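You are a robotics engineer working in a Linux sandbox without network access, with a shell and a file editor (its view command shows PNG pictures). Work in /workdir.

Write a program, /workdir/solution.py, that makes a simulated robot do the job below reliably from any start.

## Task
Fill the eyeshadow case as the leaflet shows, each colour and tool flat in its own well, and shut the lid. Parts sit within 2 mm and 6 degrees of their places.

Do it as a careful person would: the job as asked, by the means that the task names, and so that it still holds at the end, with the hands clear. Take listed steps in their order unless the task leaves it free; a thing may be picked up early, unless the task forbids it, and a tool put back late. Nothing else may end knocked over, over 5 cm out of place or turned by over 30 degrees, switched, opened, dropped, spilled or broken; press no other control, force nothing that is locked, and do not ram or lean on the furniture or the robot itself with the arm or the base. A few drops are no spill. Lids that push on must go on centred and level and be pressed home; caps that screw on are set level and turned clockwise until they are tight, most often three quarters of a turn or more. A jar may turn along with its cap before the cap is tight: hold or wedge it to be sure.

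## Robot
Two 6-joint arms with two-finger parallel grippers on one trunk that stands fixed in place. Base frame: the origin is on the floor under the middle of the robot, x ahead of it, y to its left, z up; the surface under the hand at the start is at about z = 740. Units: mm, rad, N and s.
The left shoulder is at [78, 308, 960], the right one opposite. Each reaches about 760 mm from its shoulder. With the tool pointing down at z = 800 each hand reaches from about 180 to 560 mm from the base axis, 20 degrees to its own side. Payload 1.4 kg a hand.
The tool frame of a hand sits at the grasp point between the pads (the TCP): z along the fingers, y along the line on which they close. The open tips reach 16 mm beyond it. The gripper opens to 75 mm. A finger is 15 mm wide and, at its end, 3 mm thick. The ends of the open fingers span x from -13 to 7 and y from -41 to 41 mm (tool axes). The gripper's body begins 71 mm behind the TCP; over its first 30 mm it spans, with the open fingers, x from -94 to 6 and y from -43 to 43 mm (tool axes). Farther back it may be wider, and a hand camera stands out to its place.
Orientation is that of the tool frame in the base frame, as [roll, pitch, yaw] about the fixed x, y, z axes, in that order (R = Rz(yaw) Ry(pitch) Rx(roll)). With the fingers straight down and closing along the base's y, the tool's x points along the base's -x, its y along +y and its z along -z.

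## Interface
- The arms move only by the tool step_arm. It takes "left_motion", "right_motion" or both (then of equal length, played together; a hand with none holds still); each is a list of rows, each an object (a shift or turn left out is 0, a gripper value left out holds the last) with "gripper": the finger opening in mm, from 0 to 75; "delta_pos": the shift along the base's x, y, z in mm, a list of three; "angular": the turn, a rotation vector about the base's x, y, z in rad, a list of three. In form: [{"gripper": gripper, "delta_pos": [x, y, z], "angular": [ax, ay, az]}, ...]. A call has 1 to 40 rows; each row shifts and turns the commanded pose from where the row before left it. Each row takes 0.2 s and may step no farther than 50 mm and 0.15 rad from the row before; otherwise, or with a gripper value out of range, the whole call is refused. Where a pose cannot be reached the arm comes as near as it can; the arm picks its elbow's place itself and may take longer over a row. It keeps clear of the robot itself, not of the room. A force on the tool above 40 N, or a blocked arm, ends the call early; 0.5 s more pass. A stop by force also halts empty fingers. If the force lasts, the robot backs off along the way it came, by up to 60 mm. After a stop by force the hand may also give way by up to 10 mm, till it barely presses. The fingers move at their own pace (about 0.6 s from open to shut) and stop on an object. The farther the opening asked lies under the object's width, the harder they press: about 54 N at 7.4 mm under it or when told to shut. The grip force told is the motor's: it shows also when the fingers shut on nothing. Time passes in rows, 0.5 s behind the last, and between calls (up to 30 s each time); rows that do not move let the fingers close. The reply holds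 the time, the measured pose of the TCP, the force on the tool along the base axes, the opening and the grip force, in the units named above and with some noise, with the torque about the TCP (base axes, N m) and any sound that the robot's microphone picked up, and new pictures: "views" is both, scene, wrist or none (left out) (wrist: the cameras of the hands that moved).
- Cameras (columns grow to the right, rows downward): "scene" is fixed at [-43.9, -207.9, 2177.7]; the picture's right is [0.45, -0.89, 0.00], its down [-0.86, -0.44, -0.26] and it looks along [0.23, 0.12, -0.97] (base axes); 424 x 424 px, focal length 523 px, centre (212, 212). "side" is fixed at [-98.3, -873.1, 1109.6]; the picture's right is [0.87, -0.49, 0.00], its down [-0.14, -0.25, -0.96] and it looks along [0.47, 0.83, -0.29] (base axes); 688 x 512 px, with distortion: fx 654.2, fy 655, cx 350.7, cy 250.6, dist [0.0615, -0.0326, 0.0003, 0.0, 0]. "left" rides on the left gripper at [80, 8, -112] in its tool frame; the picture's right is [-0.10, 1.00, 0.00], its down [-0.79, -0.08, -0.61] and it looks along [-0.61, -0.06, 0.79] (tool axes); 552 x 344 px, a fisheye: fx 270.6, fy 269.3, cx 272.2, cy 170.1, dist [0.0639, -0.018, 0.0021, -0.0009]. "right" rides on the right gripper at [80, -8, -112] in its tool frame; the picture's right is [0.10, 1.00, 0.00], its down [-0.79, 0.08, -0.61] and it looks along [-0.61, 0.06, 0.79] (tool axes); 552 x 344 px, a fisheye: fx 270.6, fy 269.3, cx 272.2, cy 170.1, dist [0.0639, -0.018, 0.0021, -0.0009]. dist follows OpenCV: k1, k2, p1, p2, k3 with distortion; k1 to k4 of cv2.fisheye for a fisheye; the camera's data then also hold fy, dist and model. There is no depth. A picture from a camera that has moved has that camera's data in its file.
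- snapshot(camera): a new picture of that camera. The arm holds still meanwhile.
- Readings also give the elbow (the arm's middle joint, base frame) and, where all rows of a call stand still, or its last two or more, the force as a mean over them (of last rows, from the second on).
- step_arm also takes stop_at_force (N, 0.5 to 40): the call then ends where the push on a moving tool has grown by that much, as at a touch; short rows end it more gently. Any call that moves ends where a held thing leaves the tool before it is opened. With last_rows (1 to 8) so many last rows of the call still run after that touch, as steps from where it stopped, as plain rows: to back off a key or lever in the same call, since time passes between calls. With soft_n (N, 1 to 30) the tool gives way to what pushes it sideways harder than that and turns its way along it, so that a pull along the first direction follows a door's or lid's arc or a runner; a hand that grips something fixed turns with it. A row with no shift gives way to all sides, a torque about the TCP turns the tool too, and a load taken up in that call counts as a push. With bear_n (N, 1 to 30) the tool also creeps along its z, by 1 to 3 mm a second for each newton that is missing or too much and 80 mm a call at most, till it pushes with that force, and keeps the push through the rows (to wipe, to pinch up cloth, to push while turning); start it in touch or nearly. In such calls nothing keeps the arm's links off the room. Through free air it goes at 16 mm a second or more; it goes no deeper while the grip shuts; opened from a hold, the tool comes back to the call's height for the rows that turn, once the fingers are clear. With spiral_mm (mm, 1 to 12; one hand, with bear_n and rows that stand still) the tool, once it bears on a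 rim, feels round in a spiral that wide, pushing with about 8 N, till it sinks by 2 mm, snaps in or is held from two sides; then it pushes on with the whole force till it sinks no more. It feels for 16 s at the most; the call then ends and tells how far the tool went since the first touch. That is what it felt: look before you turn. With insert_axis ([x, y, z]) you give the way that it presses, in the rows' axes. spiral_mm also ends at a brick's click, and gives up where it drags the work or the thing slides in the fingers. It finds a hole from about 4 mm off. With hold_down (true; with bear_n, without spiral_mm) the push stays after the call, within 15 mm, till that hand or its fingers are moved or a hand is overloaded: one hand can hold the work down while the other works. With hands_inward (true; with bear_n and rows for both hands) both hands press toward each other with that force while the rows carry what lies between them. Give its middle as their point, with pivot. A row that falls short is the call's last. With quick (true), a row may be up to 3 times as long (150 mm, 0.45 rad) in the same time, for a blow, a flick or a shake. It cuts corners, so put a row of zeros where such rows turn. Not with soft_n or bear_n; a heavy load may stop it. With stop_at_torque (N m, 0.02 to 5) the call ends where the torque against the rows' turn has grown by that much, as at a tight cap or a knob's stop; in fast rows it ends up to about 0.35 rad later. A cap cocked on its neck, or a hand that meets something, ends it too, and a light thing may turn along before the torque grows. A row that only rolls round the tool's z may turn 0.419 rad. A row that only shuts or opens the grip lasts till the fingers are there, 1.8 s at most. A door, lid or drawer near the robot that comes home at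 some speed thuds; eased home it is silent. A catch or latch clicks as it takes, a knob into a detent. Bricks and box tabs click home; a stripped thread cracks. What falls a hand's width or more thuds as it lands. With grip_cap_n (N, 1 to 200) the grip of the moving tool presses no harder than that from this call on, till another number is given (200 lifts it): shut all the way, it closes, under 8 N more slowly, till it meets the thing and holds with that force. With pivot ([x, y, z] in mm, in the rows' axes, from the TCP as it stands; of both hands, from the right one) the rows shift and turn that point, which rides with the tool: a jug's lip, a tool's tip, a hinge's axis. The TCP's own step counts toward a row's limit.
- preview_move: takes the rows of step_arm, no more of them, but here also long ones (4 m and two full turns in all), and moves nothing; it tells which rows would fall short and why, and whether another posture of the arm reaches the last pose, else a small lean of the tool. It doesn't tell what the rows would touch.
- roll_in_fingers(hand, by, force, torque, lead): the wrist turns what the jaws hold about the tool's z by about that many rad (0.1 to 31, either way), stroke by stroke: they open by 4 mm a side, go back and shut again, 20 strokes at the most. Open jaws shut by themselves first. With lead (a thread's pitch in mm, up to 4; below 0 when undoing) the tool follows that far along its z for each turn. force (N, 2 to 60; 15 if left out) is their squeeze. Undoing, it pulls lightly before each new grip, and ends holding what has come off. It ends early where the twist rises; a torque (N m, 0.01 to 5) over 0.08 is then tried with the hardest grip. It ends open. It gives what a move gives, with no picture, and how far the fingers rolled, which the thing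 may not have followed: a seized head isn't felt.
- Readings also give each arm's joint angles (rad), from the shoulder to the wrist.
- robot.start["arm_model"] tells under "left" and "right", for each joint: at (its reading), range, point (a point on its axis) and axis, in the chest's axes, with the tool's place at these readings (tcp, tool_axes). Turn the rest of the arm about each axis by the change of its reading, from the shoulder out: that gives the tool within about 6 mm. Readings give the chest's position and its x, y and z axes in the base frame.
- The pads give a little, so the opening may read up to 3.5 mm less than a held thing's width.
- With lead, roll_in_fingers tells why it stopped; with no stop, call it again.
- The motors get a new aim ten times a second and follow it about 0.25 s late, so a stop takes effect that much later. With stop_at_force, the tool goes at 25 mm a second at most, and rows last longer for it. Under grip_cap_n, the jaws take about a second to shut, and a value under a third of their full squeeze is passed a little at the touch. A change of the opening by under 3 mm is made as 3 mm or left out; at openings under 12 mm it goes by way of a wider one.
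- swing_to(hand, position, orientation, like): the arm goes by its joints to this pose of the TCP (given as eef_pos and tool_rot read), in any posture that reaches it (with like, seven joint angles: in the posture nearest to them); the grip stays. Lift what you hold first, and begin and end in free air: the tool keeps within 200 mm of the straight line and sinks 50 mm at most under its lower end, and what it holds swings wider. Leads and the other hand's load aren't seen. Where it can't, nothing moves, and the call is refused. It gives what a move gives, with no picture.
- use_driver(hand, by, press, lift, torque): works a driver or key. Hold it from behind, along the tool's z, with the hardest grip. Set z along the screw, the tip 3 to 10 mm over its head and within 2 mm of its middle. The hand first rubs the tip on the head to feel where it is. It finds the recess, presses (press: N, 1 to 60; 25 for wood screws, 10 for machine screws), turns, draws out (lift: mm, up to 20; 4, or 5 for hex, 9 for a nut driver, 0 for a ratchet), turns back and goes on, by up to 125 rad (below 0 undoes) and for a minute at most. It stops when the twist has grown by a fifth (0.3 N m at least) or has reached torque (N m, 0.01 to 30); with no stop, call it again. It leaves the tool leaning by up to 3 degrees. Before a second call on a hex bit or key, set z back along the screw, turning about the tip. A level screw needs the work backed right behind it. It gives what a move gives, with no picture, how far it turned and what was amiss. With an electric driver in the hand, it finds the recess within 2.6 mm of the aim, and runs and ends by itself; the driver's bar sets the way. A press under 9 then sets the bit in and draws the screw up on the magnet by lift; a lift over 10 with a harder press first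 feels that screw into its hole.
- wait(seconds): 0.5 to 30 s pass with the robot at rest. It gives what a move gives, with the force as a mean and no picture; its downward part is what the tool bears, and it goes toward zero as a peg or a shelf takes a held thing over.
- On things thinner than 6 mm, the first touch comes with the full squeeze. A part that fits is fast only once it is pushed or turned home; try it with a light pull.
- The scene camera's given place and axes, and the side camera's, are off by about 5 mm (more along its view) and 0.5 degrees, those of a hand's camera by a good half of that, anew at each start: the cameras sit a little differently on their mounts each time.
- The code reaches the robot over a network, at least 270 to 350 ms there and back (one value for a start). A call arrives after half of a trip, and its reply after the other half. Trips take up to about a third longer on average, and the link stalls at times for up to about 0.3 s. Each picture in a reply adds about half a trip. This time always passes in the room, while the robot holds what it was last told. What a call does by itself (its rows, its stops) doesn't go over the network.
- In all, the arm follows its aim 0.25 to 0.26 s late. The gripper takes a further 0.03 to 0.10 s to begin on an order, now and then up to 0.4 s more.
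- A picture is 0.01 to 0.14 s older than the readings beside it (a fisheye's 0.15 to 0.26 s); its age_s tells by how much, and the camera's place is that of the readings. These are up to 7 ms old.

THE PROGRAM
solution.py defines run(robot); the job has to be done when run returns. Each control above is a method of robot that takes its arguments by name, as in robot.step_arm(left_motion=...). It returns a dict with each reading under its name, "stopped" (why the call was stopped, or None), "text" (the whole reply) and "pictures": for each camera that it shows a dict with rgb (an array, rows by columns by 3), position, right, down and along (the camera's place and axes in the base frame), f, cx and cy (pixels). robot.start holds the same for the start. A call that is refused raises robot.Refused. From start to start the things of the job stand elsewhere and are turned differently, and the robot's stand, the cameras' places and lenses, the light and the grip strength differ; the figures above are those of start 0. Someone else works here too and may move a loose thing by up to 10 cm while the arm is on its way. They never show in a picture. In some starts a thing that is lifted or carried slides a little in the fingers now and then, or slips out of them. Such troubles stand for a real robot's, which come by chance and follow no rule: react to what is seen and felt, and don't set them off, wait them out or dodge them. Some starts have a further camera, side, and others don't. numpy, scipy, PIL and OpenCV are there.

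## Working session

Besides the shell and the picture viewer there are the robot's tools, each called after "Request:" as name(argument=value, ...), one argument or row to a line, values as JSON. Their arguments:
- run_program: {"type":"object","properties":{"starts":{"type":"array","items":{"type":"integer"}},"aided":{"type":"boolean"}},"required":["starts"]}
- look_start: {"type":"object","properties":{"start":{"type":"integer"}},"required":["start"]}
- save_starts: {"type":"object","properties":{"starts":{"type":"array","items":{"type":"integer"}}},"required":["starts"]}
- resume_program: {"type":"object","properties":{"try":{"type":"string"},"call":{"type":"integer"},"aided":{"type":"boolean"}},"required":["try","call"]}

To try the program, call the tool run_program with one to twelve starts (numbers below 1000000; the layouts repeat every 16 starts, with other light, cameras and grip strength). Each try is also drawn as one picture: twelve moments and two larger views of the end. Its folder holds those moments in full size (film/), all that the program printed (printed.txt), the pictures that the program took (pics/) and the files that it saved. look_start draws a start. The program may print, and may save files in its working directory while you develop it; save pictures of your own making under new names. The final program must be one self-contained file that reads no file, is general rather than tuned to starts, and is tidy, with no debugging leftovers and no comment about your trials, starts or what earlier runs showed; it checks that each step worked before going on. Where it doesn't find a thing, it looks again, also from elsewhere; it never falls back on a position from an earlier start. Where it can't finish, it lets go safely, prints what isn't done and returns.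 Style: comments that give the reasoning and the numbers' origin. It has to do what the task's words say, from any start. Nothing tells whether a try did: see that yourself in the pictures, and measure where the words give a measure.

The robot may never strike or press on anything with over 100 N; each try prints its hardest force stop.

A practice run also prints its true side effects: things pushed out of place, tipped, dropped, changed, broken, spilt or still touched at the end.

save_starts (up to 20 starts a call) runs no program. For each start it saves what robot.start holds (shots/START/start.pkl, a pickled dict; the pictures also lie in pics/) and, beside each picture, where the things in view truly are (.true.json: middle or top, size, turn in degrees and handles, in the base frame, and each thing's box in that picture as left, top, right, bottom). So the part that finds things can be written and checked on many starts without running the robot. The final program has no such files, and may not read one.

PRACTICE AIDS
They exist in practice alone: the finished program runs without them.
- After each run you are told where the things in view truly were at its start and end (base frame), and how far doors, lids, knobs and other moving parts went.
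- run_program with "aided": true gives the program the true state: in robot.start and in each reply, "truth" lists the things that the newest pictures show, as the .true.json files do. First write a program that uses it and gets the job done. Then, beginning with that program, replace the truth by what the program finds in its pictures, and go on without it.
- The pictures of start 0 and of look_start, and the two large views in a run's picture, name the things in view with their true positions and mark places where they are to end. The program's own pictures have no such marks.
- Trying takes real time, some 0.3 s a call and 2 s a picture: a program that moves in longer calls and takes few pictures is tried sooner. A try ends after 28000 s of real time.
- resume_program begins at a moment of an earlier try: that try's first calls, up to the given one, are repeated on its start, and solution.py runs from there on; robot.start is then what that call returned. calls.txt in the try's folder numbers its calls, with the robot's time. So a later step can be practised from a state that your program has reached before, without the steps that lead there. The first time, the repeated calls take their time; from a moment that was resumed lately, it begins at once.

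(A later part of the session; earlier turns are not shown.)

```bash
cd /workdir; cat dev/p9_job.py
```

```text
# ---------------------------------------------------------------- the job

SQUEEZE = 6.0  # mm under a thing's width: some 35 N
OVERSHOOT = 1.3  # mm by which the readings run on when the fingertips press on the ground
# The leaflet's steps: tools and deep pans, then round pans. Of these, the two that look like bare metal go first.
ORDER = sorted(WELL, key=lambda name: (SHAPE[name].round, name not in NEUTRAL))


class Job(Finder):
    def __init__(self, robot):
        super().__init__(robot)
        self.held, self.missed = None, []

    def spots(self, fit):
        return resting_places(self.room, self.arms, case.seat(fit.name)[0] if fit.name in WELL else fit.p, fit)

    def worn(self, arm, p, R):
        """A cost for a pose that has been tried in vain."""
        return 2.0 * sum(a is arm and np.linalg.norm(at - p) < 12 and np.linalg.norm(axes - R) < 0.4 for a, at, axes in self.missed)

    def plan(self, fit, detour):
        """The best grip's cost, that grip, and whether it leads to the well or, costing `detour`, to the board."""
        spots = self.spots(fit)
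        best = (np.inf, None, False)
        for arm in self.arms:
            after = {}
            for grip in sorted(grips(self.room, arm, fit), key=lambda g: g.cost):
                cost = grip.cost + 0.7 * (arm is not self.busy) + self.worn(arm, grip.p, grip.R)
                if cost > best[0]:
                    continue
                # A thing goes straight to its well only if its pose in the fingers can be measured.
                known = grounded(fit) and fit.name in WELL and grip.in_sight(0.05)
                if grip.kind not in after:
                    ways = entries(self.room, grip, fit.name) if known else []
                    after[grip.kind] = (ways[0].cost if ways else np.inf, True)
                    if after[grip.kind][0] > detour and cost + detour < best[0]:
                        aside = lay_downs(self.room, grip, spots, landings(fit))
                        after[grip.kind] = min(after[grip.kind], (aside[0][0] + detour if aside else np.inf, False))
                if cost + after[grip.kind][0] < best[0]:
                    best = (cost + after[grip.kind][0], grip, after[grip.kind][1])
        LOG('plan', fit.name, best[0], best[1] and (best[1].arm.name, best[1].kind, best[1].cost), best[2]) #DEV
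        return best

    def shove(self, fit):
        """Push a thing that lies too far off toward the robot. False if there is no way to."""
        ways = [(cost + self.worn(arm, p, R), arm, p, end, R) for arm in self.arms for cost, p, end, R in shoves(self.room, arm, fit)]
        cost, arm, p, end, R = min(ways, key=lambda way: way[0], default=(np.inf,) * 5)
        if cost == np.inf:
            return False
        LOG('shove', cost, fit.p, p, end, R[:, 2], R[:, 1], arm.joints(p, R)[1]) #DEV
        self.missed.append((arm, p, R))
        arm.errors = arm.learnt.copy()
        if self.travel(arm, p + 24 * UP, R, 0):
            miss = self.settle(arm, p, R, beyond=5.0)
            if miss is not None:
                low = UP * (np.clip(miss[2], -3, 2) - 1)
                self.track(arm, [(at + low, R) for at in np.linspace(p, end, 6)], 6)
            LOG('shoved', miss, arm.pose()[0] - end) #DEV
            self.glide(arm, arm.pose()[0] - 8 * unit(end - p) + 28 * UP, R)
        return True

    def sight(self, view, grip, fit):
        """Correct a thing's pose by a picture from the gripping hand, which shares its errors. False if it is gone."""
        (at, axes), shape = grip.found, grip.shape
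        if not shape.tool and unit(view.p - at) @ axes[:, 2] < STEEP + 0.03 or not view.shows(view.pixel(at), 12):
            LOG('blind') #DEV
            return True
        # The outline's size tells the height less well than the ground does.
        spread = np.array([5, 5, 0.1, 1, 1, 5]) if fit.flat else np.array([4, 4, 0.7, 3, 3, 3])
        now = follow(view, shape, at, axes, (10, 6, 3.5, 2.5), spread, support=0.58)
        if now is None or not may_be(now, fit.name) and now.doubt < 3:
            LOG('gone', now and now.name) #DEV
            return False
        turned = turn_of(now.R @ axes.T)
        LOG('sight', at, now.p - at, np.degrees(turned), now.support, now.grow) #DEV
        grip.found = now.p, turn(turned * UP * (not shape.round) if fit.flat else turned) @ axes
        return True

    def reach_round(self, grip, fit, view, touch, deep):
        """Lower the open fingers round a thing, seen in this view, till it is well between their pads.

        Away from the case the arm knows its height only within 5 mm, so it may first `touch` the ground.
        A thing that is not yet meant for its well is held best if the fingers stay that `deep`.
        """
        arm, bias = grip.arm, np.zeros(3)

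        def goal(low):
            p, R = grip.tool(*grip.found)
            return p - low * tip_height(p, R, arm.width) * UP, R

        for attempt in range(5):
            low = touch or deep
            p, R = goal(low)
            miss = self.settle(arm, p + bias, R, beyond=7.0 if touch else 3.0 * deep)
            if miss is None:
                return False
            bias -= 0.5 * (miss + bias) * [1, 1, not low]
            if touch:
                # If it stops that much too early, a finger stands on something.
                touch = miss[2] > 5
                LOG('touch', miss) #DEV
                if not touch:
                    # A wrong height has also shifted what the camera saw aslant.
                    arm.errors[2] += miss[2] + OVERSHOOT
                    arm.place(view)
                    self.sight(view, grip, fit)
                if (not self.sight(self.look(arm), grip, fit) or attempt) and touch:
                    return False
            p, R = goal(deep)
            miss = (arm.pose()[0] - p) @ turn(UP * np.arctan2(-R[0, 1], R[1, 1])) + UP * OVERSHOOT * deep
            LOG('round it', miss) #DEV
            if not touch and (np.abs(miss) < [2.5 - 0.5 * deep, 4, 1.2 if grounded(fit) and not deep else 2]).all() and low == deep:
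                return True
        return (np.abs(miss) < [3.5, 4.5, 2]).all()

    def take(self, grip, fit, direct):
        """Close the fingers on a thing and lift it. False if it has moved away, or is not held."""
        arm, shape, (at, axes) = grip.arm, grip.shape, grip.found
        arm.errors = arm.learnt.copy()
        self.missed.append((arm, grip.p, grip.R))
        back = unit(UP - grip.R[:, 2]) * max(24, shape.hull(at, axes)[:, 2].max() - (grip.p + TIP * grip.R[:, 2])[2] + 14)
        # On a slanting hand the camera hangs low, and has to be raised to see a pan's face.
        eye = grip.p + back + grip.R @ arm.mount()[0]
        lift = next((h * UP for h in range(0, 81, 20) if shape.tool or unit(eye + h * UP - at) @ axes[:, 2] > STEEP + 0.12), 0 * UP)
        if not self.travel(arm, grip.p + back + lift, grip.R, grip.width + shape.slack):
            return False
        view = self.look(arm)
        on_case = case.distance(fit.p) < 0 and self.trim(arm, view)
        if not self.sight(view, grip, fit):
            self.note(view, fit.p, 130)
            return False
        if lift.any():
            self.glide(arm, grip.tool(*grip.found)[0] + back, grip.R)
        touch = grounded(fit) and not on_case
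        if not self.reach_round(grip, fit, view, touch, touch and not direct):
            self.glide(arm, grip.p + back, grip.R)
            return False
        self.grip(arm, grip.width - SQUEEZE)
        LOG('closed', arm.width, arm.squeeze) #DEV
        self.held = grip
        if self.holding():
            grip.hold(*grip.found, *arm.pose())
            self.feel(self.look(arm), np.array([3, 3, 0.2, 5, 5, 2]))
            self.glide(arm, arm.pose()[0] + back, grip.R)
        if not self.holding():
            LOG('NOT HELD', arm.width) #DEV
            self.let_go(shape.slack, back)
            return False
        self.forget(fit.p)
        return True

    def holding(self):
        """The pads give, so that the opening reads up to 3.5 mm under the width; empty, they shut by SQUEEZE."""
        return bool(self.held) and -4.2 < self.held.arm.width - self.held.width < 2.5 and self.held.arm.squeeze > 4

    def let_go(self, slack, away):
        arm = self.held.arm
        p, R = arm.pose()
        self.grip(arm, self.held.width + slack)
        self.held = None
        self.glide(arm, p + away, R)

    def feel(self, view, spread):
        """Measure how the thing sits in the fingers. The pads centre it and square it to themselves."""
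        grip, shape = self.held, self.held.shape
        normal = unit(grip.axes[:, 2] * [1, 0, 1])
        long = unit(np.cross(np.cross(normal, grip.axes[:, 0]), normal))
        if not shape.round:
            long = np.array([0, np.sign(long[1]), 0]) if abs(long[1]) > 0.7 else unit(long * [1, 0, 1])
        p, R = grip.arm.pose()
        at, axes = p + R @ (grip.at * [1, 0, 1]), R @ np.c_[long, np.cross(normal, long), normal]
        grip.hold(at, axes, p, R)
        fit = grip.in_sight() and follow(view, shape, at, axes, (10, 6, 3.5, 2.5), spread, support=0.58)
        if fit:
            grip.hold(fit.p, fit.R, p, R)
            LOG('held', grip.at, grip.axes[:, 2], 'moved', fit.p - at, np.degrees(turn_of(fit.R @ axes.T)), 'grow', fit.grow, fit.support) #DEV
        else: #DEV
            LOG('not felt', fit) #DEV

    def slide_in(self, entry, name):
        """Dip the held thing into its well and draw it to the wall. False if it does not get there."""
        grip, arm, bias, beyond = self.held, self.held.arm, np.zeros(3), 2.0

        def off():
            """From where it should end: the least and the most way onward to the walls, aside and up."""
            # A picture tells depth least well; what seems to be under the well's floor is nearer to the camera.
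            (at, axes), eye = grip.thing(), arm.camera(arm.q)[0]
            sunk = max(0, WELL_Z - grip.shape.hull(at, axes)[:, 2].min())
            d = (at + sunk * (eye - at) / (eye - at)[2] - entry.pose()[0]) @ case.R
            LOG('   off', entry.walls @ d, d @ np.cross(UP, entry.ahead), d[2], 'sunk', sunk, np.degrees(turn_of(grip.thing()[1] @ entry.pose()[1].T)), 'tips', tip_height(*arm.pose(), grip.width)) #DEV
            return (entry.walls @ d).min(), (entry.walls @ d).max(), abs(d @ np.cross(UP, entry.ahead)), d[2]

        drawn = 0
        for _ in range(5):
            p, R = grip.tool(*entry.pose(SHORT))
            miss = self.settle(arm, p + bias, R, beyond)
            if miss is None or not self.holding():
                return False
            bias -= 0.5 * (miss + bias) * [1, 1, 0]
            least, most, aside, up = off()
            if least < -8.5 or most > 0.5 or aside > 2.5 or up > 2.2:
                beyond = min(beyond + 0.7 * max(up, 0), 7)
                continue
            # Under load the links give, so that the readings run ahead: a picture has to tell how far it has come.
            for pull in (2.5, 3.5, 4.5):
                (at, axes), before = grip.thing(), least
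                self.drag(arm, at - HEIGHT * axes[:, 2], (entry.pose(-1.5)[0] - at) * [1, 1, 0], 1.2, pull)
                off() #DEV
                view = self.look(arm)
                if not self.holding():
                    return False
                if self.trim(arm, view, name):
                    self.feel(view, np.array([1, 1, 0.5, 4, 4, 2]))
                least, most, aside, up = off()
                # It is at the wall, or so near and so firmly stopped that the rest is the picture's error.
                if least > -0.3 or least > -2 and least < before + 0.4 and pull > 3:
                    break
            drawn += 1
            if least > -1 - 1.5 * drawn and most < 2 + drawn and aside < 2 + 0.5 * drawn:
                return True
        return False

    def insert(self, name):
        """Carry the held thing to its well and leave it there. False if it is lost or does not go in."""
        grip, arm = self.held, self.held.arm
        for _ in range(3):
            ways = entries(self.room, grip, name)
            if not ways:
                return False
            p, R = grip.tool(*ways[0].pose(SHORT))
            if not self.travel(arm, p + 17 * UP, R) and self.holding():
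                continue
            view = self.holding() and self.look(arm)
            if not self.holding():
                return False
            if not self.trim(arm, view, name):
                self.find_case(arm)
                continue
            # What slides in the fingers slides mostly down.
            self.feel(view, np.array([0.7, 0.7, 2, 5, 5, 2]))
            ways[0].suit(grip)
            LOG('entry', name, ways[0].cost, ways[0].headroom, ways[0].ahead, np.degrees(np.arccos(ways[0].axes[2, 2]))) #DEV
            if self.slide_in(ways[0], name):
                self.let_go(10, 26 * UP)
                return True
            if not self.holding():
                return False
        return False

    def put_down(self, fit):
        """Set the held thing on a free spot of the board, face up if the hand can turn that far."""
        grip, arm = self.held, self.held.arm
        self.glide(arm, arm.pose()[0] + UP * max(0, 32 - arm.pose()[0][2]), arm.pose()[1])
        fit.flat = False
        ways = lay_downs(self.room, grip, self.spots(fit), landings(fit))
        if not ways:
            raise Stuck(f"there is no room to set the {fit.name} down")
        _, at, axes = ways[0]
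        p, R = grip.tool(at, axes)
        LOG('put down', at, axes[:, 2], ways[0][0]) #DEV
        self.travel(arm, p + 24 * UP, R)
        if self.holding():
            self.settle(arm, p, R, beyond=4.0)
        self.let_go(12, 34 * unit(UP - arm.pose()[1][:, 2]))

    def release(self):
        """Set down what is held right where the hand is."""
        if self.held:
            p, R = self.held.arm.pose()
            X = np.concatenate([p + finger_points(self.held.width) @ R.T, self.held.shape.hull(*self.held.thing())])
            self.settle(self.held.arm, p - UP * (X[:, 2] - ground(X)).min(), R, beyond=2.0)
            self.let_go(12, 34 * UP)

    def fill(self, name):
        last, detour = np.array([60, 240 if SHAPE[name].round else -260, BOARD_Z]), 6.0
        for _ in range(10):
            fit = self.find(name, last)
            last = fit.p
            LOG('found', fit.name, fit.p, fit.R[:, 2], fit.floor, fit.flat, fit.doubt) #DEV
            if np.linalg.norm(fit.p - case.seat(name)[0]) < 3 and self.sits(self.busy, fit.sights[-1].view, name):
                return
            cost, grip, direct = self.plan(fit, detour)
            if (grip is None or grip.cost > 3) and fit.flat and self.shove(fit):
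                continue
            if grip is None:
                raise Stuck(f"no hand can take the {name}")
            if not self.take(grip, fit, direct):
                continue
            if direct and self.insert(name):
                if self.sits(grip.arm, self.look(grip.arm), name):
                    return
                LOG('NOT SEATED', name) #DEV
                last = case.seat(name)[0]
                continue
            if self.holding():
                detour += 6 * grounded(fit)
                self.put_down(fit)
            else:
                LOG('LOST', grip.arm.pose()[0], grip.arm.width) #DEV
                self.let_go(grip.shape.slack, 20 * UP)
            last = grip.arm.pose()[0] * [1, 1, 0]
            self.note(self.look(grip.arm), last, 60)
        raise Stuck(f"the {name} does not go into its well")

    def check(self):
        """Look once more at each well that counts as filled: later work may have disturbed it."""
        view = None
        for name in sorted(self.room.filled, key=lambda name: WELL[name][1]):
            seat = case.seat(name)[0]
            if view is None or np.linalg.norm(view.p - seat) > 215 or not seated(self.trim(self.busy, view, name), name):
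                view = self.look_at(self.nearer_arm(seat), seat, 160, opening=75)
            self.room.filled.remove(name)
            if not self.sits(self.busy, view, name):
                LOG('CHECK FAILED', name) #DEV

    def raise_lid(self, arm):
        """Take the lid between open fingers at its side and swing it over to 55 degrees, where it begins to sink."""
        out = case.R[:, 1] * arm.side
        way = [straddle(arm, angle, 120, 0.4) for angle in np.linspace(LID_OPEN, rad(55), 11)]
        p, R = way[0]
        if self.travel(arm, p - 45 * R[:, 2] + 20 * out, R, STRADDLE) and self.glide(arm, p, R):
            self.send(arm, arm.paced([arm.nearest(*pose) for pose in way[1:]], 12), still=2, learn=0)
        LOG('swept', arm.pose()[0] - way[-1][0], self.reply[arm.name + '_contact_force']) #DEV
        p, R = arm.pose()
        self.glide(arm, p + 50 * out + 20 * UP, R, 10)

    def press_lid(self, arm):
        """Follow the lid down with shut fingers and press it home. They come down where no pan or tool is under it."""
        def over(angle, beyond=0.0):
            tip = case.pose(HINGE + 135 * np.array([-np.cos(angle), 0, np.sin(angle)]) + [0, 42.3 * arm.side, -beyond], SEATED)[0]
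            poses = [tool_axes(arm.bearing(tip), rad(pitch)) for pitch in range(0, 45, 5)]
            return min(((tip - TIP * R[:, 2], R) for R in poses), key=lambda pose: arm.effort(*pose))

        arm.opening, (p, R) = 0.0, over(rad(100))
        high = [(np.r_[at[:2], 215], R) for at in (arm.pose()[0], p)]
        self.send(arm, arm.paced([arm.nearest(*pose) for pose in high + [(p, R)]], 35), still=1)
        self.send(arm, arm.paced([arm.nearest(*over(angle)) for angle in np.linspace(rad(100), rad(8), 12)[1:]], 10), still=1, learn=0)
        # The arm gives 2.5 mm for each newton, so this presses with some 12 N.
        p, R = over(0.0)
        self.send(arm, arm.paced([arm.nearest(p - 25 * UP, R)], 5), still=2, learn=0)
        height = (arm.pose()[0] + TIP * arm.pose()[1][:, 2])[2]
        LOG('pressed', height, self.clicked, self.reply[arm.name + '_contact_force']) #DEV
        self.glide(arm, p + 45 * UP, R)
        return height

    def shut(self):
        """True once the lid has clicked home, or bears the fingertips at its shut height of 10 mm."""
        self.clicked = False
        for arm in self.arms * 2:
            arm.errors = arm.learnt.copy()
            if not self.trim(arm, self.look_at(arm, case.pose([0, 60 * arm.side, 0], SEATED)[0], 200, opening=60)):
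                self.find_case(arm)
            self.raise_lid(arm)
            if 7.5 < self.press_lid(arm) < 13 or self.clicked:
                self.room.lid_open = False
                return True
        return False

    def do(self):
        self.set_up()
        for _ in range(3):
            for name in ORDER:
                try:
                    if name not in self.room.filled:
                        self.fill(name)
                        LOG('DONE', name) #DEV
                except Stuck as why:
                    print(why)
                    LOG('FAILED', name, why) #DEV
                    self.release()
            self.check()
            if len(self.room.filled) == len(WELL):
                break
        else:
            raise Stuck("the lid stays open, since these are not in their wells: " + ", ".join(n for n in WELL if n not in self.room.filled))
        if not self.shut():
            raise Stuck("the lid is not shut")


def run(robot):
    job = Job(robot)
    try:
        job.do()
        print("The case is filled and shut.")
    except (Stuck, robot.Refused) as why:
        print("Not done:", why)
        job.release()
    if job.busy:
        job.park(job.busy)
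```

```bash
cd /workdir; cat dev/p4_pans.py
```

```text
# ---------------------------------------------------------------- finding pans

# Brightness, and two colour differences that count double: the metal round the powder has every brightness.
OPPONENT = np.array([[1, 1, 1], [3, -3, 0], [1.7, 1.7, -3.4]], np.float32).T / 3


def board_colour(view):
    """The grey board's colour in this picture, against which all others are taken; None if it is not in sight."""
    x, y = np.meshgrid(np.arange(-100, 215, 12.0), np.arange(-330, 335, 12.0))
    X = np.stack([x.ravel(), y.ravel(), np.full(x.size, BOARD_Z)], 1)
    X = X[(np.abs(case.local(X)[:, 1]) > CASE[1] + 12) | (case.local(X)[:, 0] < -CASE[0] - 8)]
    uv = view.pixel(X)
    seen = view.shows(uv, 8) & (unit(X - view.p)[:, 2] < -0.4)
    return np.median(view.sample(view.rgb, uv[seen]), axis=0) if seen.sum() > 20 else None


def patches(view):
    """Outlines of evenly coloured, convex patches that could be a pan's face."""
    smooth = cv2.GaussianBlur(np.sqrt(view.rgb + 8), (0, 0), 1.0) @ OPPONENT
    slope = np.sqrt((cv2.Sobel(smooth, -1, 1, 0) ** 2 + cv2.Sobel(smooth, -1, 0, 1) ** 2).sum(2))
    found = []
    for level in np.percentile(slope, 35) * np.array([9, 5.5, 3.6, 2.6, 2.0]):
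        even = cv2.morphologyEx(((slope < level) & (view.hidden == 0)).astype(np.uint8), cv2.MORPH_OPEN, np.ones((3, 3)))
        _, labels, stats, middles = cv2.connectedComponentsWithStats(even, connectivity=4)
        spots = view.on_level(middles, BOARD_Z)
        mm = np.linalg.norm(spots - view.p, axis=1) / view.f[0]
        area = stats[:, 4] * mm ** 2
        for k in np.nonzero((stats[:, 4] > 25) & (area > 60) & (area < 2000) & (mm < 2))[0]:
            x, y, w, h, count = stats[k]
            hull = cv2.convexHull(np.argwhere(labels[y:y + h, x:x + w] == k)[:, ::-1].astype(np.int32))[:, 0] + [x, y]
            if count > 0.85 * cv2.contourArea(hull) and all(np.linalg.norm(middles[k] - m) > 2.5 for m, _ in found):
                found.append((middles[k], hull.astype(float)))
    return [hull for _, hull in found]


def widened(uv, pixels):
    ring = pixels * np.array([heading(a)[:2] for a in np.arange(12) * np.pi / 6])
    return cv2.convexHull((uv[:, None] + ring).reshape(-1, 2).astype(np.float32))[:, 0]


def poses_of(view, uv, shape):
    """The poses in which a face of this shape has the outline's middle and second moments."""
    rays = view.ray(uv)
    axis = unit(rays.mean(0))
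    right = unit(np.cross(view.R[:, 1], axis))
    frame = np.c_[right, np.cross(axis, right), axis]
    flat = 1000 * rays @ frame[:, :2] / (rays @ axis)[:, None]
    m = cv2.moments(flat.astype(np.float32))
    middle = np.array([m["m10"], m["m01"]]) / m["m00"]
    sizes, axes = np.linalg.eigh(np.array([[m["mu20"], m["mu11"]], [m["mu11"], m["mu02"]]]) / m["m00"])
    root = axes * np.sqrt(np.maximum(sizes, 1e-3)) @ axes.T
    # Stretched to equal moments a rectangle is a square, whose sides show its turn.
    angle = rad(cv2.minAreaRect(((flat - middle) @ np.linalg.inv(root)).astype(np.float32))[2])
    for spin in (0.0,) if shape.round else (angle, angle + np.pi / 2):
        A = root @ turn([0, 0, spin])[:2, :2] / shape.moments
        _, s, vt = np.linalg.svd(A)
        for sign in (-1, 1):
            long, short = (frame @ np.vstack([A / s[0], sign * np.sqrt(1 - (s[1] / s[0]) ** 2) * vt[1]])).T
            yield view.p + frame @ np.r_[middle, 1000] / s[0], np.c_[long, -short, np.cross(short, long)]


class Sight:
    """Where a face's outline runs in one picture: going outward, the first clear step away from its colour.

    Blur moves that step inward by some 0.2 mm, more or less so with colour and lens: `grow` is this likely error.
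    """
    grow = -0.2
    sway = 1.2  # pixels by which the whole picture may be off against a later one

    def __init__(self, view, shape, p, R, reach):
        self.view, self.edge = view, shape.edge
        inner = view.pixel(p + np.concatenate([shape.edge[::2, 0] * 0.3, shape.edge[:, 0] * 0.62]) @ R.T)
        inner = view.sample(view.rgb, inner[view.shows(inner, 1)])
        uv, n = across(view, placed(self.edge, p, R))
        seen = view.shows(uv - n * reach, 2) & view.shows(uv + n * 2, 2)
        self.index, self.uv, self.n = np.zeros(0, int), uv[:0], n[:0]
        self.shown, self.colour, self.rim = seen.mean(), np.ones(3), 0.0
        if len(inner) < 12 or seen.sum() < 8:
            return
        self.colour = np.median(inner, axis=0)
        s, rgb = profiles(view, view.rgb, uv[seen], n[seen], reach)
        change = ndi.gaussian_filter1d((rgb - self.colour) @ OPPONENT, 2.0, axis=1)
        offset, good = self.steps(s, change)
        self.index, self.uv, self.n = np.nonzero(seen)[0][good], (uv[seen] + n[seen] * offset[:, None])[good], n[seen][good]
        if good.any():
            self.rim = np.median(np.where(np.abs(s - offset[:, None]) < 1.2, change[..., 0], -np.inf).max(1)[good])

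    def steps(self, s, change):
        slope = 4 * np.gradient(np.linalg.norm(change, axis=2), axis=1)
        least = np.maximum(0.4 * slope.max(1, keepdims=True), 2.5)
        top = (slope >= least) & (slope >= np.roll(slope, -1, 1)) & (slope >= np.roll(slope, 1, 1))
        first = top[:, 2:].argmax(1) + 2
        offset, height = peaks(s, np.where(np.arange(len(s)) <= first[:, None] + 1, slope, 0))
        return offset, height >= least[:, 0]

    def misfit(self, p, R, grow, shift=0.0):
        edge = self.edge[self.index]
        return ((self.view.pixel(p + (edge[:, 0] + grow * edge[:, 2]) @ R.T) + shift - self.uv) * self.n).sum(1)


class RimSight(Sight):
    """Against the dark case, the outer edge of the bright rim is the plainer one: the steepest fall in brightness."""
    grow = 0.6

    def steps(self, s, change):
        offset, fall = peaks(s, -4 * np.gradient(change[..., 0], axis=1))
        return offset, fall > 4


class ToolSight(Sight):
    """Where a handle's outline runs in one picture: the steepest fall of its tinge."""
    grow = 0.0

    def __init__(self, view, shape, p, R, reach):
        self.view, self.edge = view, shape.outline((view.p - p) @ R)
        uv, n = across(view, placed(self.edge, p, R))
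        seen = view.shows(uv - n * 2, 2) & view.shows(uv + n * 2, 2)
        s, tinge = profiles(view, shape.tinge(view), uv, n, reach)
        offset, fall = peaks(s, -4 * ndi.gaussian_filter1d(tinge, 2.5, axis=1, order=1))
        good = seen & (fall > 0.05)
        self.index, self.uv, self.n, self.shown = np.nonzero(good)[0], (uv + n * offset[:, None])[good], n[good], seen.mean()


class Fit:
    """The pose of a face that best explains some sights, held near (p, R) within `spread` (mm and 0.01 rad).

    Each outline may be too large or small by `give` mm.
    """

    def __init__(self, shape, sights, p, R, spread, floor=None, give=0.3, steady=False):
        count = len(sights)

        def pose(x):
            return p + x[:3], R @ turn(0.01 * x[3:6])

        def misfit(x):
            at, axes = pose(x)
            shifts = np.r_[x[6 + count:], 0, 0].reshape(-1, 2)
            out = [s.misfit(at, axes, s.grow + grow, shift) for s, grow, shift in zip(sights, x[6:], shifts)]
            if floor is not None:
                out.append(np.full(25, 0.2 * (shape.hull(at, axes)[:, 2].min() - floor)))
            return np.concatenate(out)

        spread = np.r_[spread, np.full(count, give), np.repeat([0.4 if steady else s.sway for s in sights[:-1]], 2)]
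        if shape.tool:
            spread[3] = 0.01  # a turn about its own axis does not show
        x = solve(misfit, np.zeros(len(spread)), spread, 0.7, 0.5, rounds=3)
        self.shape, self.sights, (self.p, self.R), self.grow = shape, sights, pose(x), sights[-1].grow + x[5 + count]
        r = misfit(x)
        found = sum(len(s.index) for s in sights)
        shown = sum(s.shown * len(s.edge) for s in sights)
        self.support = (np.abs(r[:found]) < (1.2 if shape.tool else 0.7)).sum() / max(shown, 1)
        self.cost = 0.5 * np.log1p((r / 0.5) ** 2).sum() + 0.8 * (shown - found) + ((x / spread) ** 2).sum()
        self.tilt = np.arccos(np.clip(self.R[2, 2], -1, 1))


FREE = np.array([30, 30, 30, 50, 50, 50])
FLAT = np.array([30, 30, 1.0, 1.0, 1.0, 50])


def levelled(R):
    return turn([0, 0, np.arctan2(R[1, 0], R[0, 0])])


def rest(shape, sights, p, R):
    """The likeliest way in which a pan near this pose rests: flat on a surface, or leaning with its foot on one."""
    eye, fits = sights[-1].view.p, []
    for floor in (TABLE_Z, BOARD_Z, 0.0, WELL_Z, WELL_Z + HEIGHT) + (REST_Z,) * shape.tool:
        for axes, spread in ((levelled(R), FLAT), (R, FREE)):
            flat = spread is FLAT
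            rise = -shape.hull(np.zeros(3), axes)[:, 2].min()
            scale = (floor + rise - eye[2]) / (p[2] - eye[2])
            at = eye + (p - eye) * scale
            hull = shape.hull(at, axes)
            foot = at if flat else hull[hull[:, 2].argmin()]
            surface = 0.0 if floor > BOARD_Z else floor
            borne = outside(at, *RESTS) < 0 if floor == REST_Z else ground(foot, -4) <= surface <= ground(foot, 4)
            if borne and floor in (0.0, WELL_Z) and (flat or floor == WELL_Z):
                borne = case.sinks(hull if flat else foot) == (floor == WELL_Z)
            if abs(scale - 1) > 0.17 or not borne or (flat and R[2, 2] < 0.9):
                continue
            fit = Fit(shape, sights, at, axes, spread, None if flat else floor)
            hull = shape.hull(fit.p, fit.R)
            # Nothing reaches into the board, and a pan can only lean where there is an edge to lean on.
            fit.cost += max(0, (np.minimum(ground(hull, -2), BOARD_Z) - hull[:, 2]).max() - 1.5) ** 2
            # It seldom lies on top of others, or on the board among the rests.
            fit.cost += 6 * (floor > 0) + 4 * (shape.tool and floor == BOARD_Z and outside(at, *RESTS) < 0)
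            if not flat:
                propped = floor > BOARD_Z or (ground(hull, 3).max() > floor and fit.tilt > 0.2)
                fit.cost += 3 if propped or fit.tilt > 1.35 else 9
            fit.floor, fit.flat = floor, flat
            fits.append(fit)
    return min(fits, key=lambda f: f.cost, default=None)


def unlike(colour, other, dim=0.0):
    """How much two colours differ. Shade changes the hue little, the brightness much, the more so by `dim`."""
    colour, other = np.maximum(colour, 0.01), np.maximum(other, 0.01)
    shade = np.log(colour.sum() / other.sum())
    hue = np.log((colour / np.exp(shade) + 0.2) / (other + 0.2))
    return np.hypot(np.linalg.norm(hue) / 0.05, (shade + 0.2 * dim) / (0.16 + 0.08 * dim))


def misfits(shape, colour, dim=0.0):
    """How badly each name fits a colour."""
    names = {**{n: c for n, c in COLOUR.items() if SHAPE[n] is shape}, **OTHERS}
    return {name: unlike(colour, known, dim) for name, known in names.items()}


def surroundings(fit):
    """The colour just beyond a face, on the sides where the pan's own wall does not show."""
    view, edge = fit.sights[-1].view, placed(fit.shape.edge, fit.p, fit.R)
    uv = view.pixel(edge[:, 0] + 3.5 * edge[:, 2])
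    uv = uv[view.shows(uv, 2) & ((unit(view.p - edge[:, 0]) * edge[:, 2]).sum(1) < 0.12)]
    return np.median(view.sample(view.rgb, uv), axis=0) / view.board if len(uv) > 4 else np.ones(3)


def named(fit):
    """Give a fit its name, and a doubt that is 1 to 3 for a good sight from near."""
    sight = fit.sights[-1]
    fit.doubt = 8 * (1 - fit.support) + np.linalg.norm(fit.p - sight.view.p) / 200
    if fit.shape.tool:
        fit.name = next(name for name in TOOLS if TOOLS[name] is fit.shape)
        return fit
    colour, beyond, on_case = sight.colour / sight.view.board, surroundings(fit), case.distance(fit.p) < 0
    contrast = unlike(colour, beyond)
    # Where the board round it lies in the hand's shadow, so does the pan.
    if ground(fit.p, -20) == ground(fit.p, 25) == BOARD_Z:
        colour = colour / np.clip(beyond.mean() / 0.95, 0.7, 1)
    fit.misfits = misfits(fit.shape, colour, max(fit.tilt, 1.0 * on_case))
    fit.name, misfit = min(fit.misfits.items(), key=lambda item: item[1])
    # Only its bright rim tells the black pan from a well, whose floor looks like the case however that shines.
    if fit.name in ("black", "well") or on_case and contrast < 2:
        rimmed = sight.rim > 0.08 * sight.view.board.mean() and fit.grow < sight.grow + 0.9
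        fit.name = "black" if rimmed and fit.name in ("black", "well") else "well"
    # A patch in the colour of what is round it is more often wood grain or a label than a pan.
    fit.doubt += misfit + 2.5 * max(0, 1 - contrast)
    return fit


def may_be(fit, name):
    """Whether a face could have this colour. In the hand's shadow white, grey and bare metal look much alike."""
    if named(fit).name in (name, "well") or name == "black":
        return fit.name == name
    return fit.misfits[name] < min(fit.misfits.values()) + 1.8


def follow(view, shape, p, R, reaches=(3.5, 2.5), spread=FREE, give=0.4, floor=None, dark=False, support=0.7):
    """The thing near a guessed pose, by whichever kind of outline is the cleaner; None if it is not there."""
    fits = []
    dark = dark or case.distance(view.on_level(view.pixel(p), 0.0)) < 10
    for kind in (ToolSight,) if shape.tool else (Sight, RimSight) if dark else (Sight,):
        at, axes = p, R
        for reach in reaches:
            fit = Fit(shape, [kind(view, shape, at, axes, reach)], p, R, spread, floor, give)
            at, axes = fit.p, fit.R
            if fit.support < 0.4:
                break
        fits += [fit] * int(fit.support > support)
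    return min(fits, key=lambda fit: fit.cost, default=None)


def distinct(fits):
    """Of some poses of one thing, best first, those that truly differ."""
    fits = sorted(fits, key=lambda f: f.cost / len(f.shape.edge))
    return [f for k, f in enumerate(fits) if f.shape is fits[0].shape and all(f.R[:, 2] @ g.R[:, 2] < 0.99 for g in fits[:k])]


def find_pans(view, near=None, radius=0.0):
    """All faces in a picture, or those round a place, each as the list of its possible poses, best first."""
    found = []
    for uv in patches(view):
        spot = view.on_level(uv.mean(0), BOARD_Z)
        away = np.linalg.norm(spot - view.p)
        if near is not None and np.linalg.norm((spot - near)[:2]) > radius + 20 or view.p[2] < 0.3 * away:
            continue
        fits = []
        colour = np.median(view.sample(view.rgb, (uv + uv.mean(0)) / 2), axis=0) / view.board
        for shape in (ROUND, DEEP):
            if min(min(misfits(shape, colour, dim).values()) for dim in (0, 1.2)) > 6:
                continue
            # A patch ends two to four pixels inside its edge, the farther the stronger the contrast.
            for p, R in (pose for pixels in (2.2, 3.7) for pose in poses_of(view, widened(uv, pixels), shape)):
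                if any(f.shape is shape and f.support > 0.9 and f.R[:, 2] @ R[:, 2] > 0.96 for f in fits):
                    continue
                if abs(np.linalg.norm(p - view.p) / away - 1) < 0.3 and R[2, 2] > -0.3 and unit(view.p - p) @ R[:, 2] > 0.22:
                    fit = follow(view, shape, p, R, give=0.01)
                    fit = fit and fit.sights[0].shown > 0.6 and rest(shape, fit.sights, fit.p, fit.R)
                    if fit and fit.support > 0.7 and fit.R[2, 2] > -0.25 and unit(view.p - fit.p) @ fit.R[:, 2] > 0.22:
                        fits.append(named(fit))
        fits = distinct(f for f in fits if f.name != "well" and f.doubt < 8)
        found += [fits] * bool(fits)
    found.sort(key=lambda fits: fits[0].cost)
    return [f for k, f in enumerate(found) if all(np.linalg.norm(f[0].p - g[0].p) > 9 for g in found[:k])]


def find_tools(view):
    """The tools in a picture: streaks of a handle's tinge and size, with something that stands out beyond one end."""
    found = []
    for shape in TOOLS.values():
        tinge = cv2.morphologyEx(shape.tinge(view), cv2.MORPH_CLOSE, np.ones((5, 5)))
        fits = []
        for level in (0.42, 0.58, 0.74):
            _, labels, stats, _ = cv2.connectedComponentsWithStats(((tinge > level) & (view.hidden == 0)).astype(np.uint8))
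            for k in np.nonzero((stats[:, 4] > 150) & (stats[:, 4] < 6000))[0]:
                X = view.on_level(np.argwhere(labels == k)[:, ::-1], 0.0)
                along = np.linalg.svd(X - X.mean(0), full_matrices=False)[2][0]
                low, high = np.percentile(X @ along, [1, 99])
                scale = np.ptp(shape.stations) / (high - low + 1)
                if not 0.8 < scale < 1.25 or not 1.2 < (X @ np.cross(UP, along)).std() < 4.5:
                    continue
                middle = X.mean(0) + along * ((low + high) / 2 - X.mean(0) @ along)
                middle = view.p + (middle - view.p) * min(scale, 1.15)
                ways = []
                for way in (along, -along):
                    p = middle - way * shape.stations[[0, -1]].mean()
                    beyond = p + np.arange(26, 35, 2.0)[:, None, None] * way + np.array([[0], [-7], [7]]) * np.cross(UP, way)
                    shade = np.log(np.maximum(view.sample(view.rgb, view.pixel(beyond)), 0) / view.board + 0.2)
                    ways.append((np.linalg.norm((shade[:, 1:] - shade[:, :1]) @ OPPONENT, axis=2).min(1).mean(), p, way))
                (butt, _, _), (tip, p, way) = sorted(ways, key=lambda w: w[0])
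                fit = follow(view, shape, p + UP * HEIGHT / 2, np.c_[way, np.cross(UP, way), UP], (5, 3, 2.5), FREE * [1, 1, 1, 1, 0.1, 1], 0.2)
                fit = fit and fit.sights[0].shown > 0.93 and rest(shape, fit.sights, fit.p, fit.R)
                if fit and fit.support > 0.7 and tip > 0.1:
                    fits.append(named(fit))
                    fit.doubt += 4 * butt / tip
        found += [[min(fits, key=lambda f: f.doubt)]] if fits else []
    return found
```

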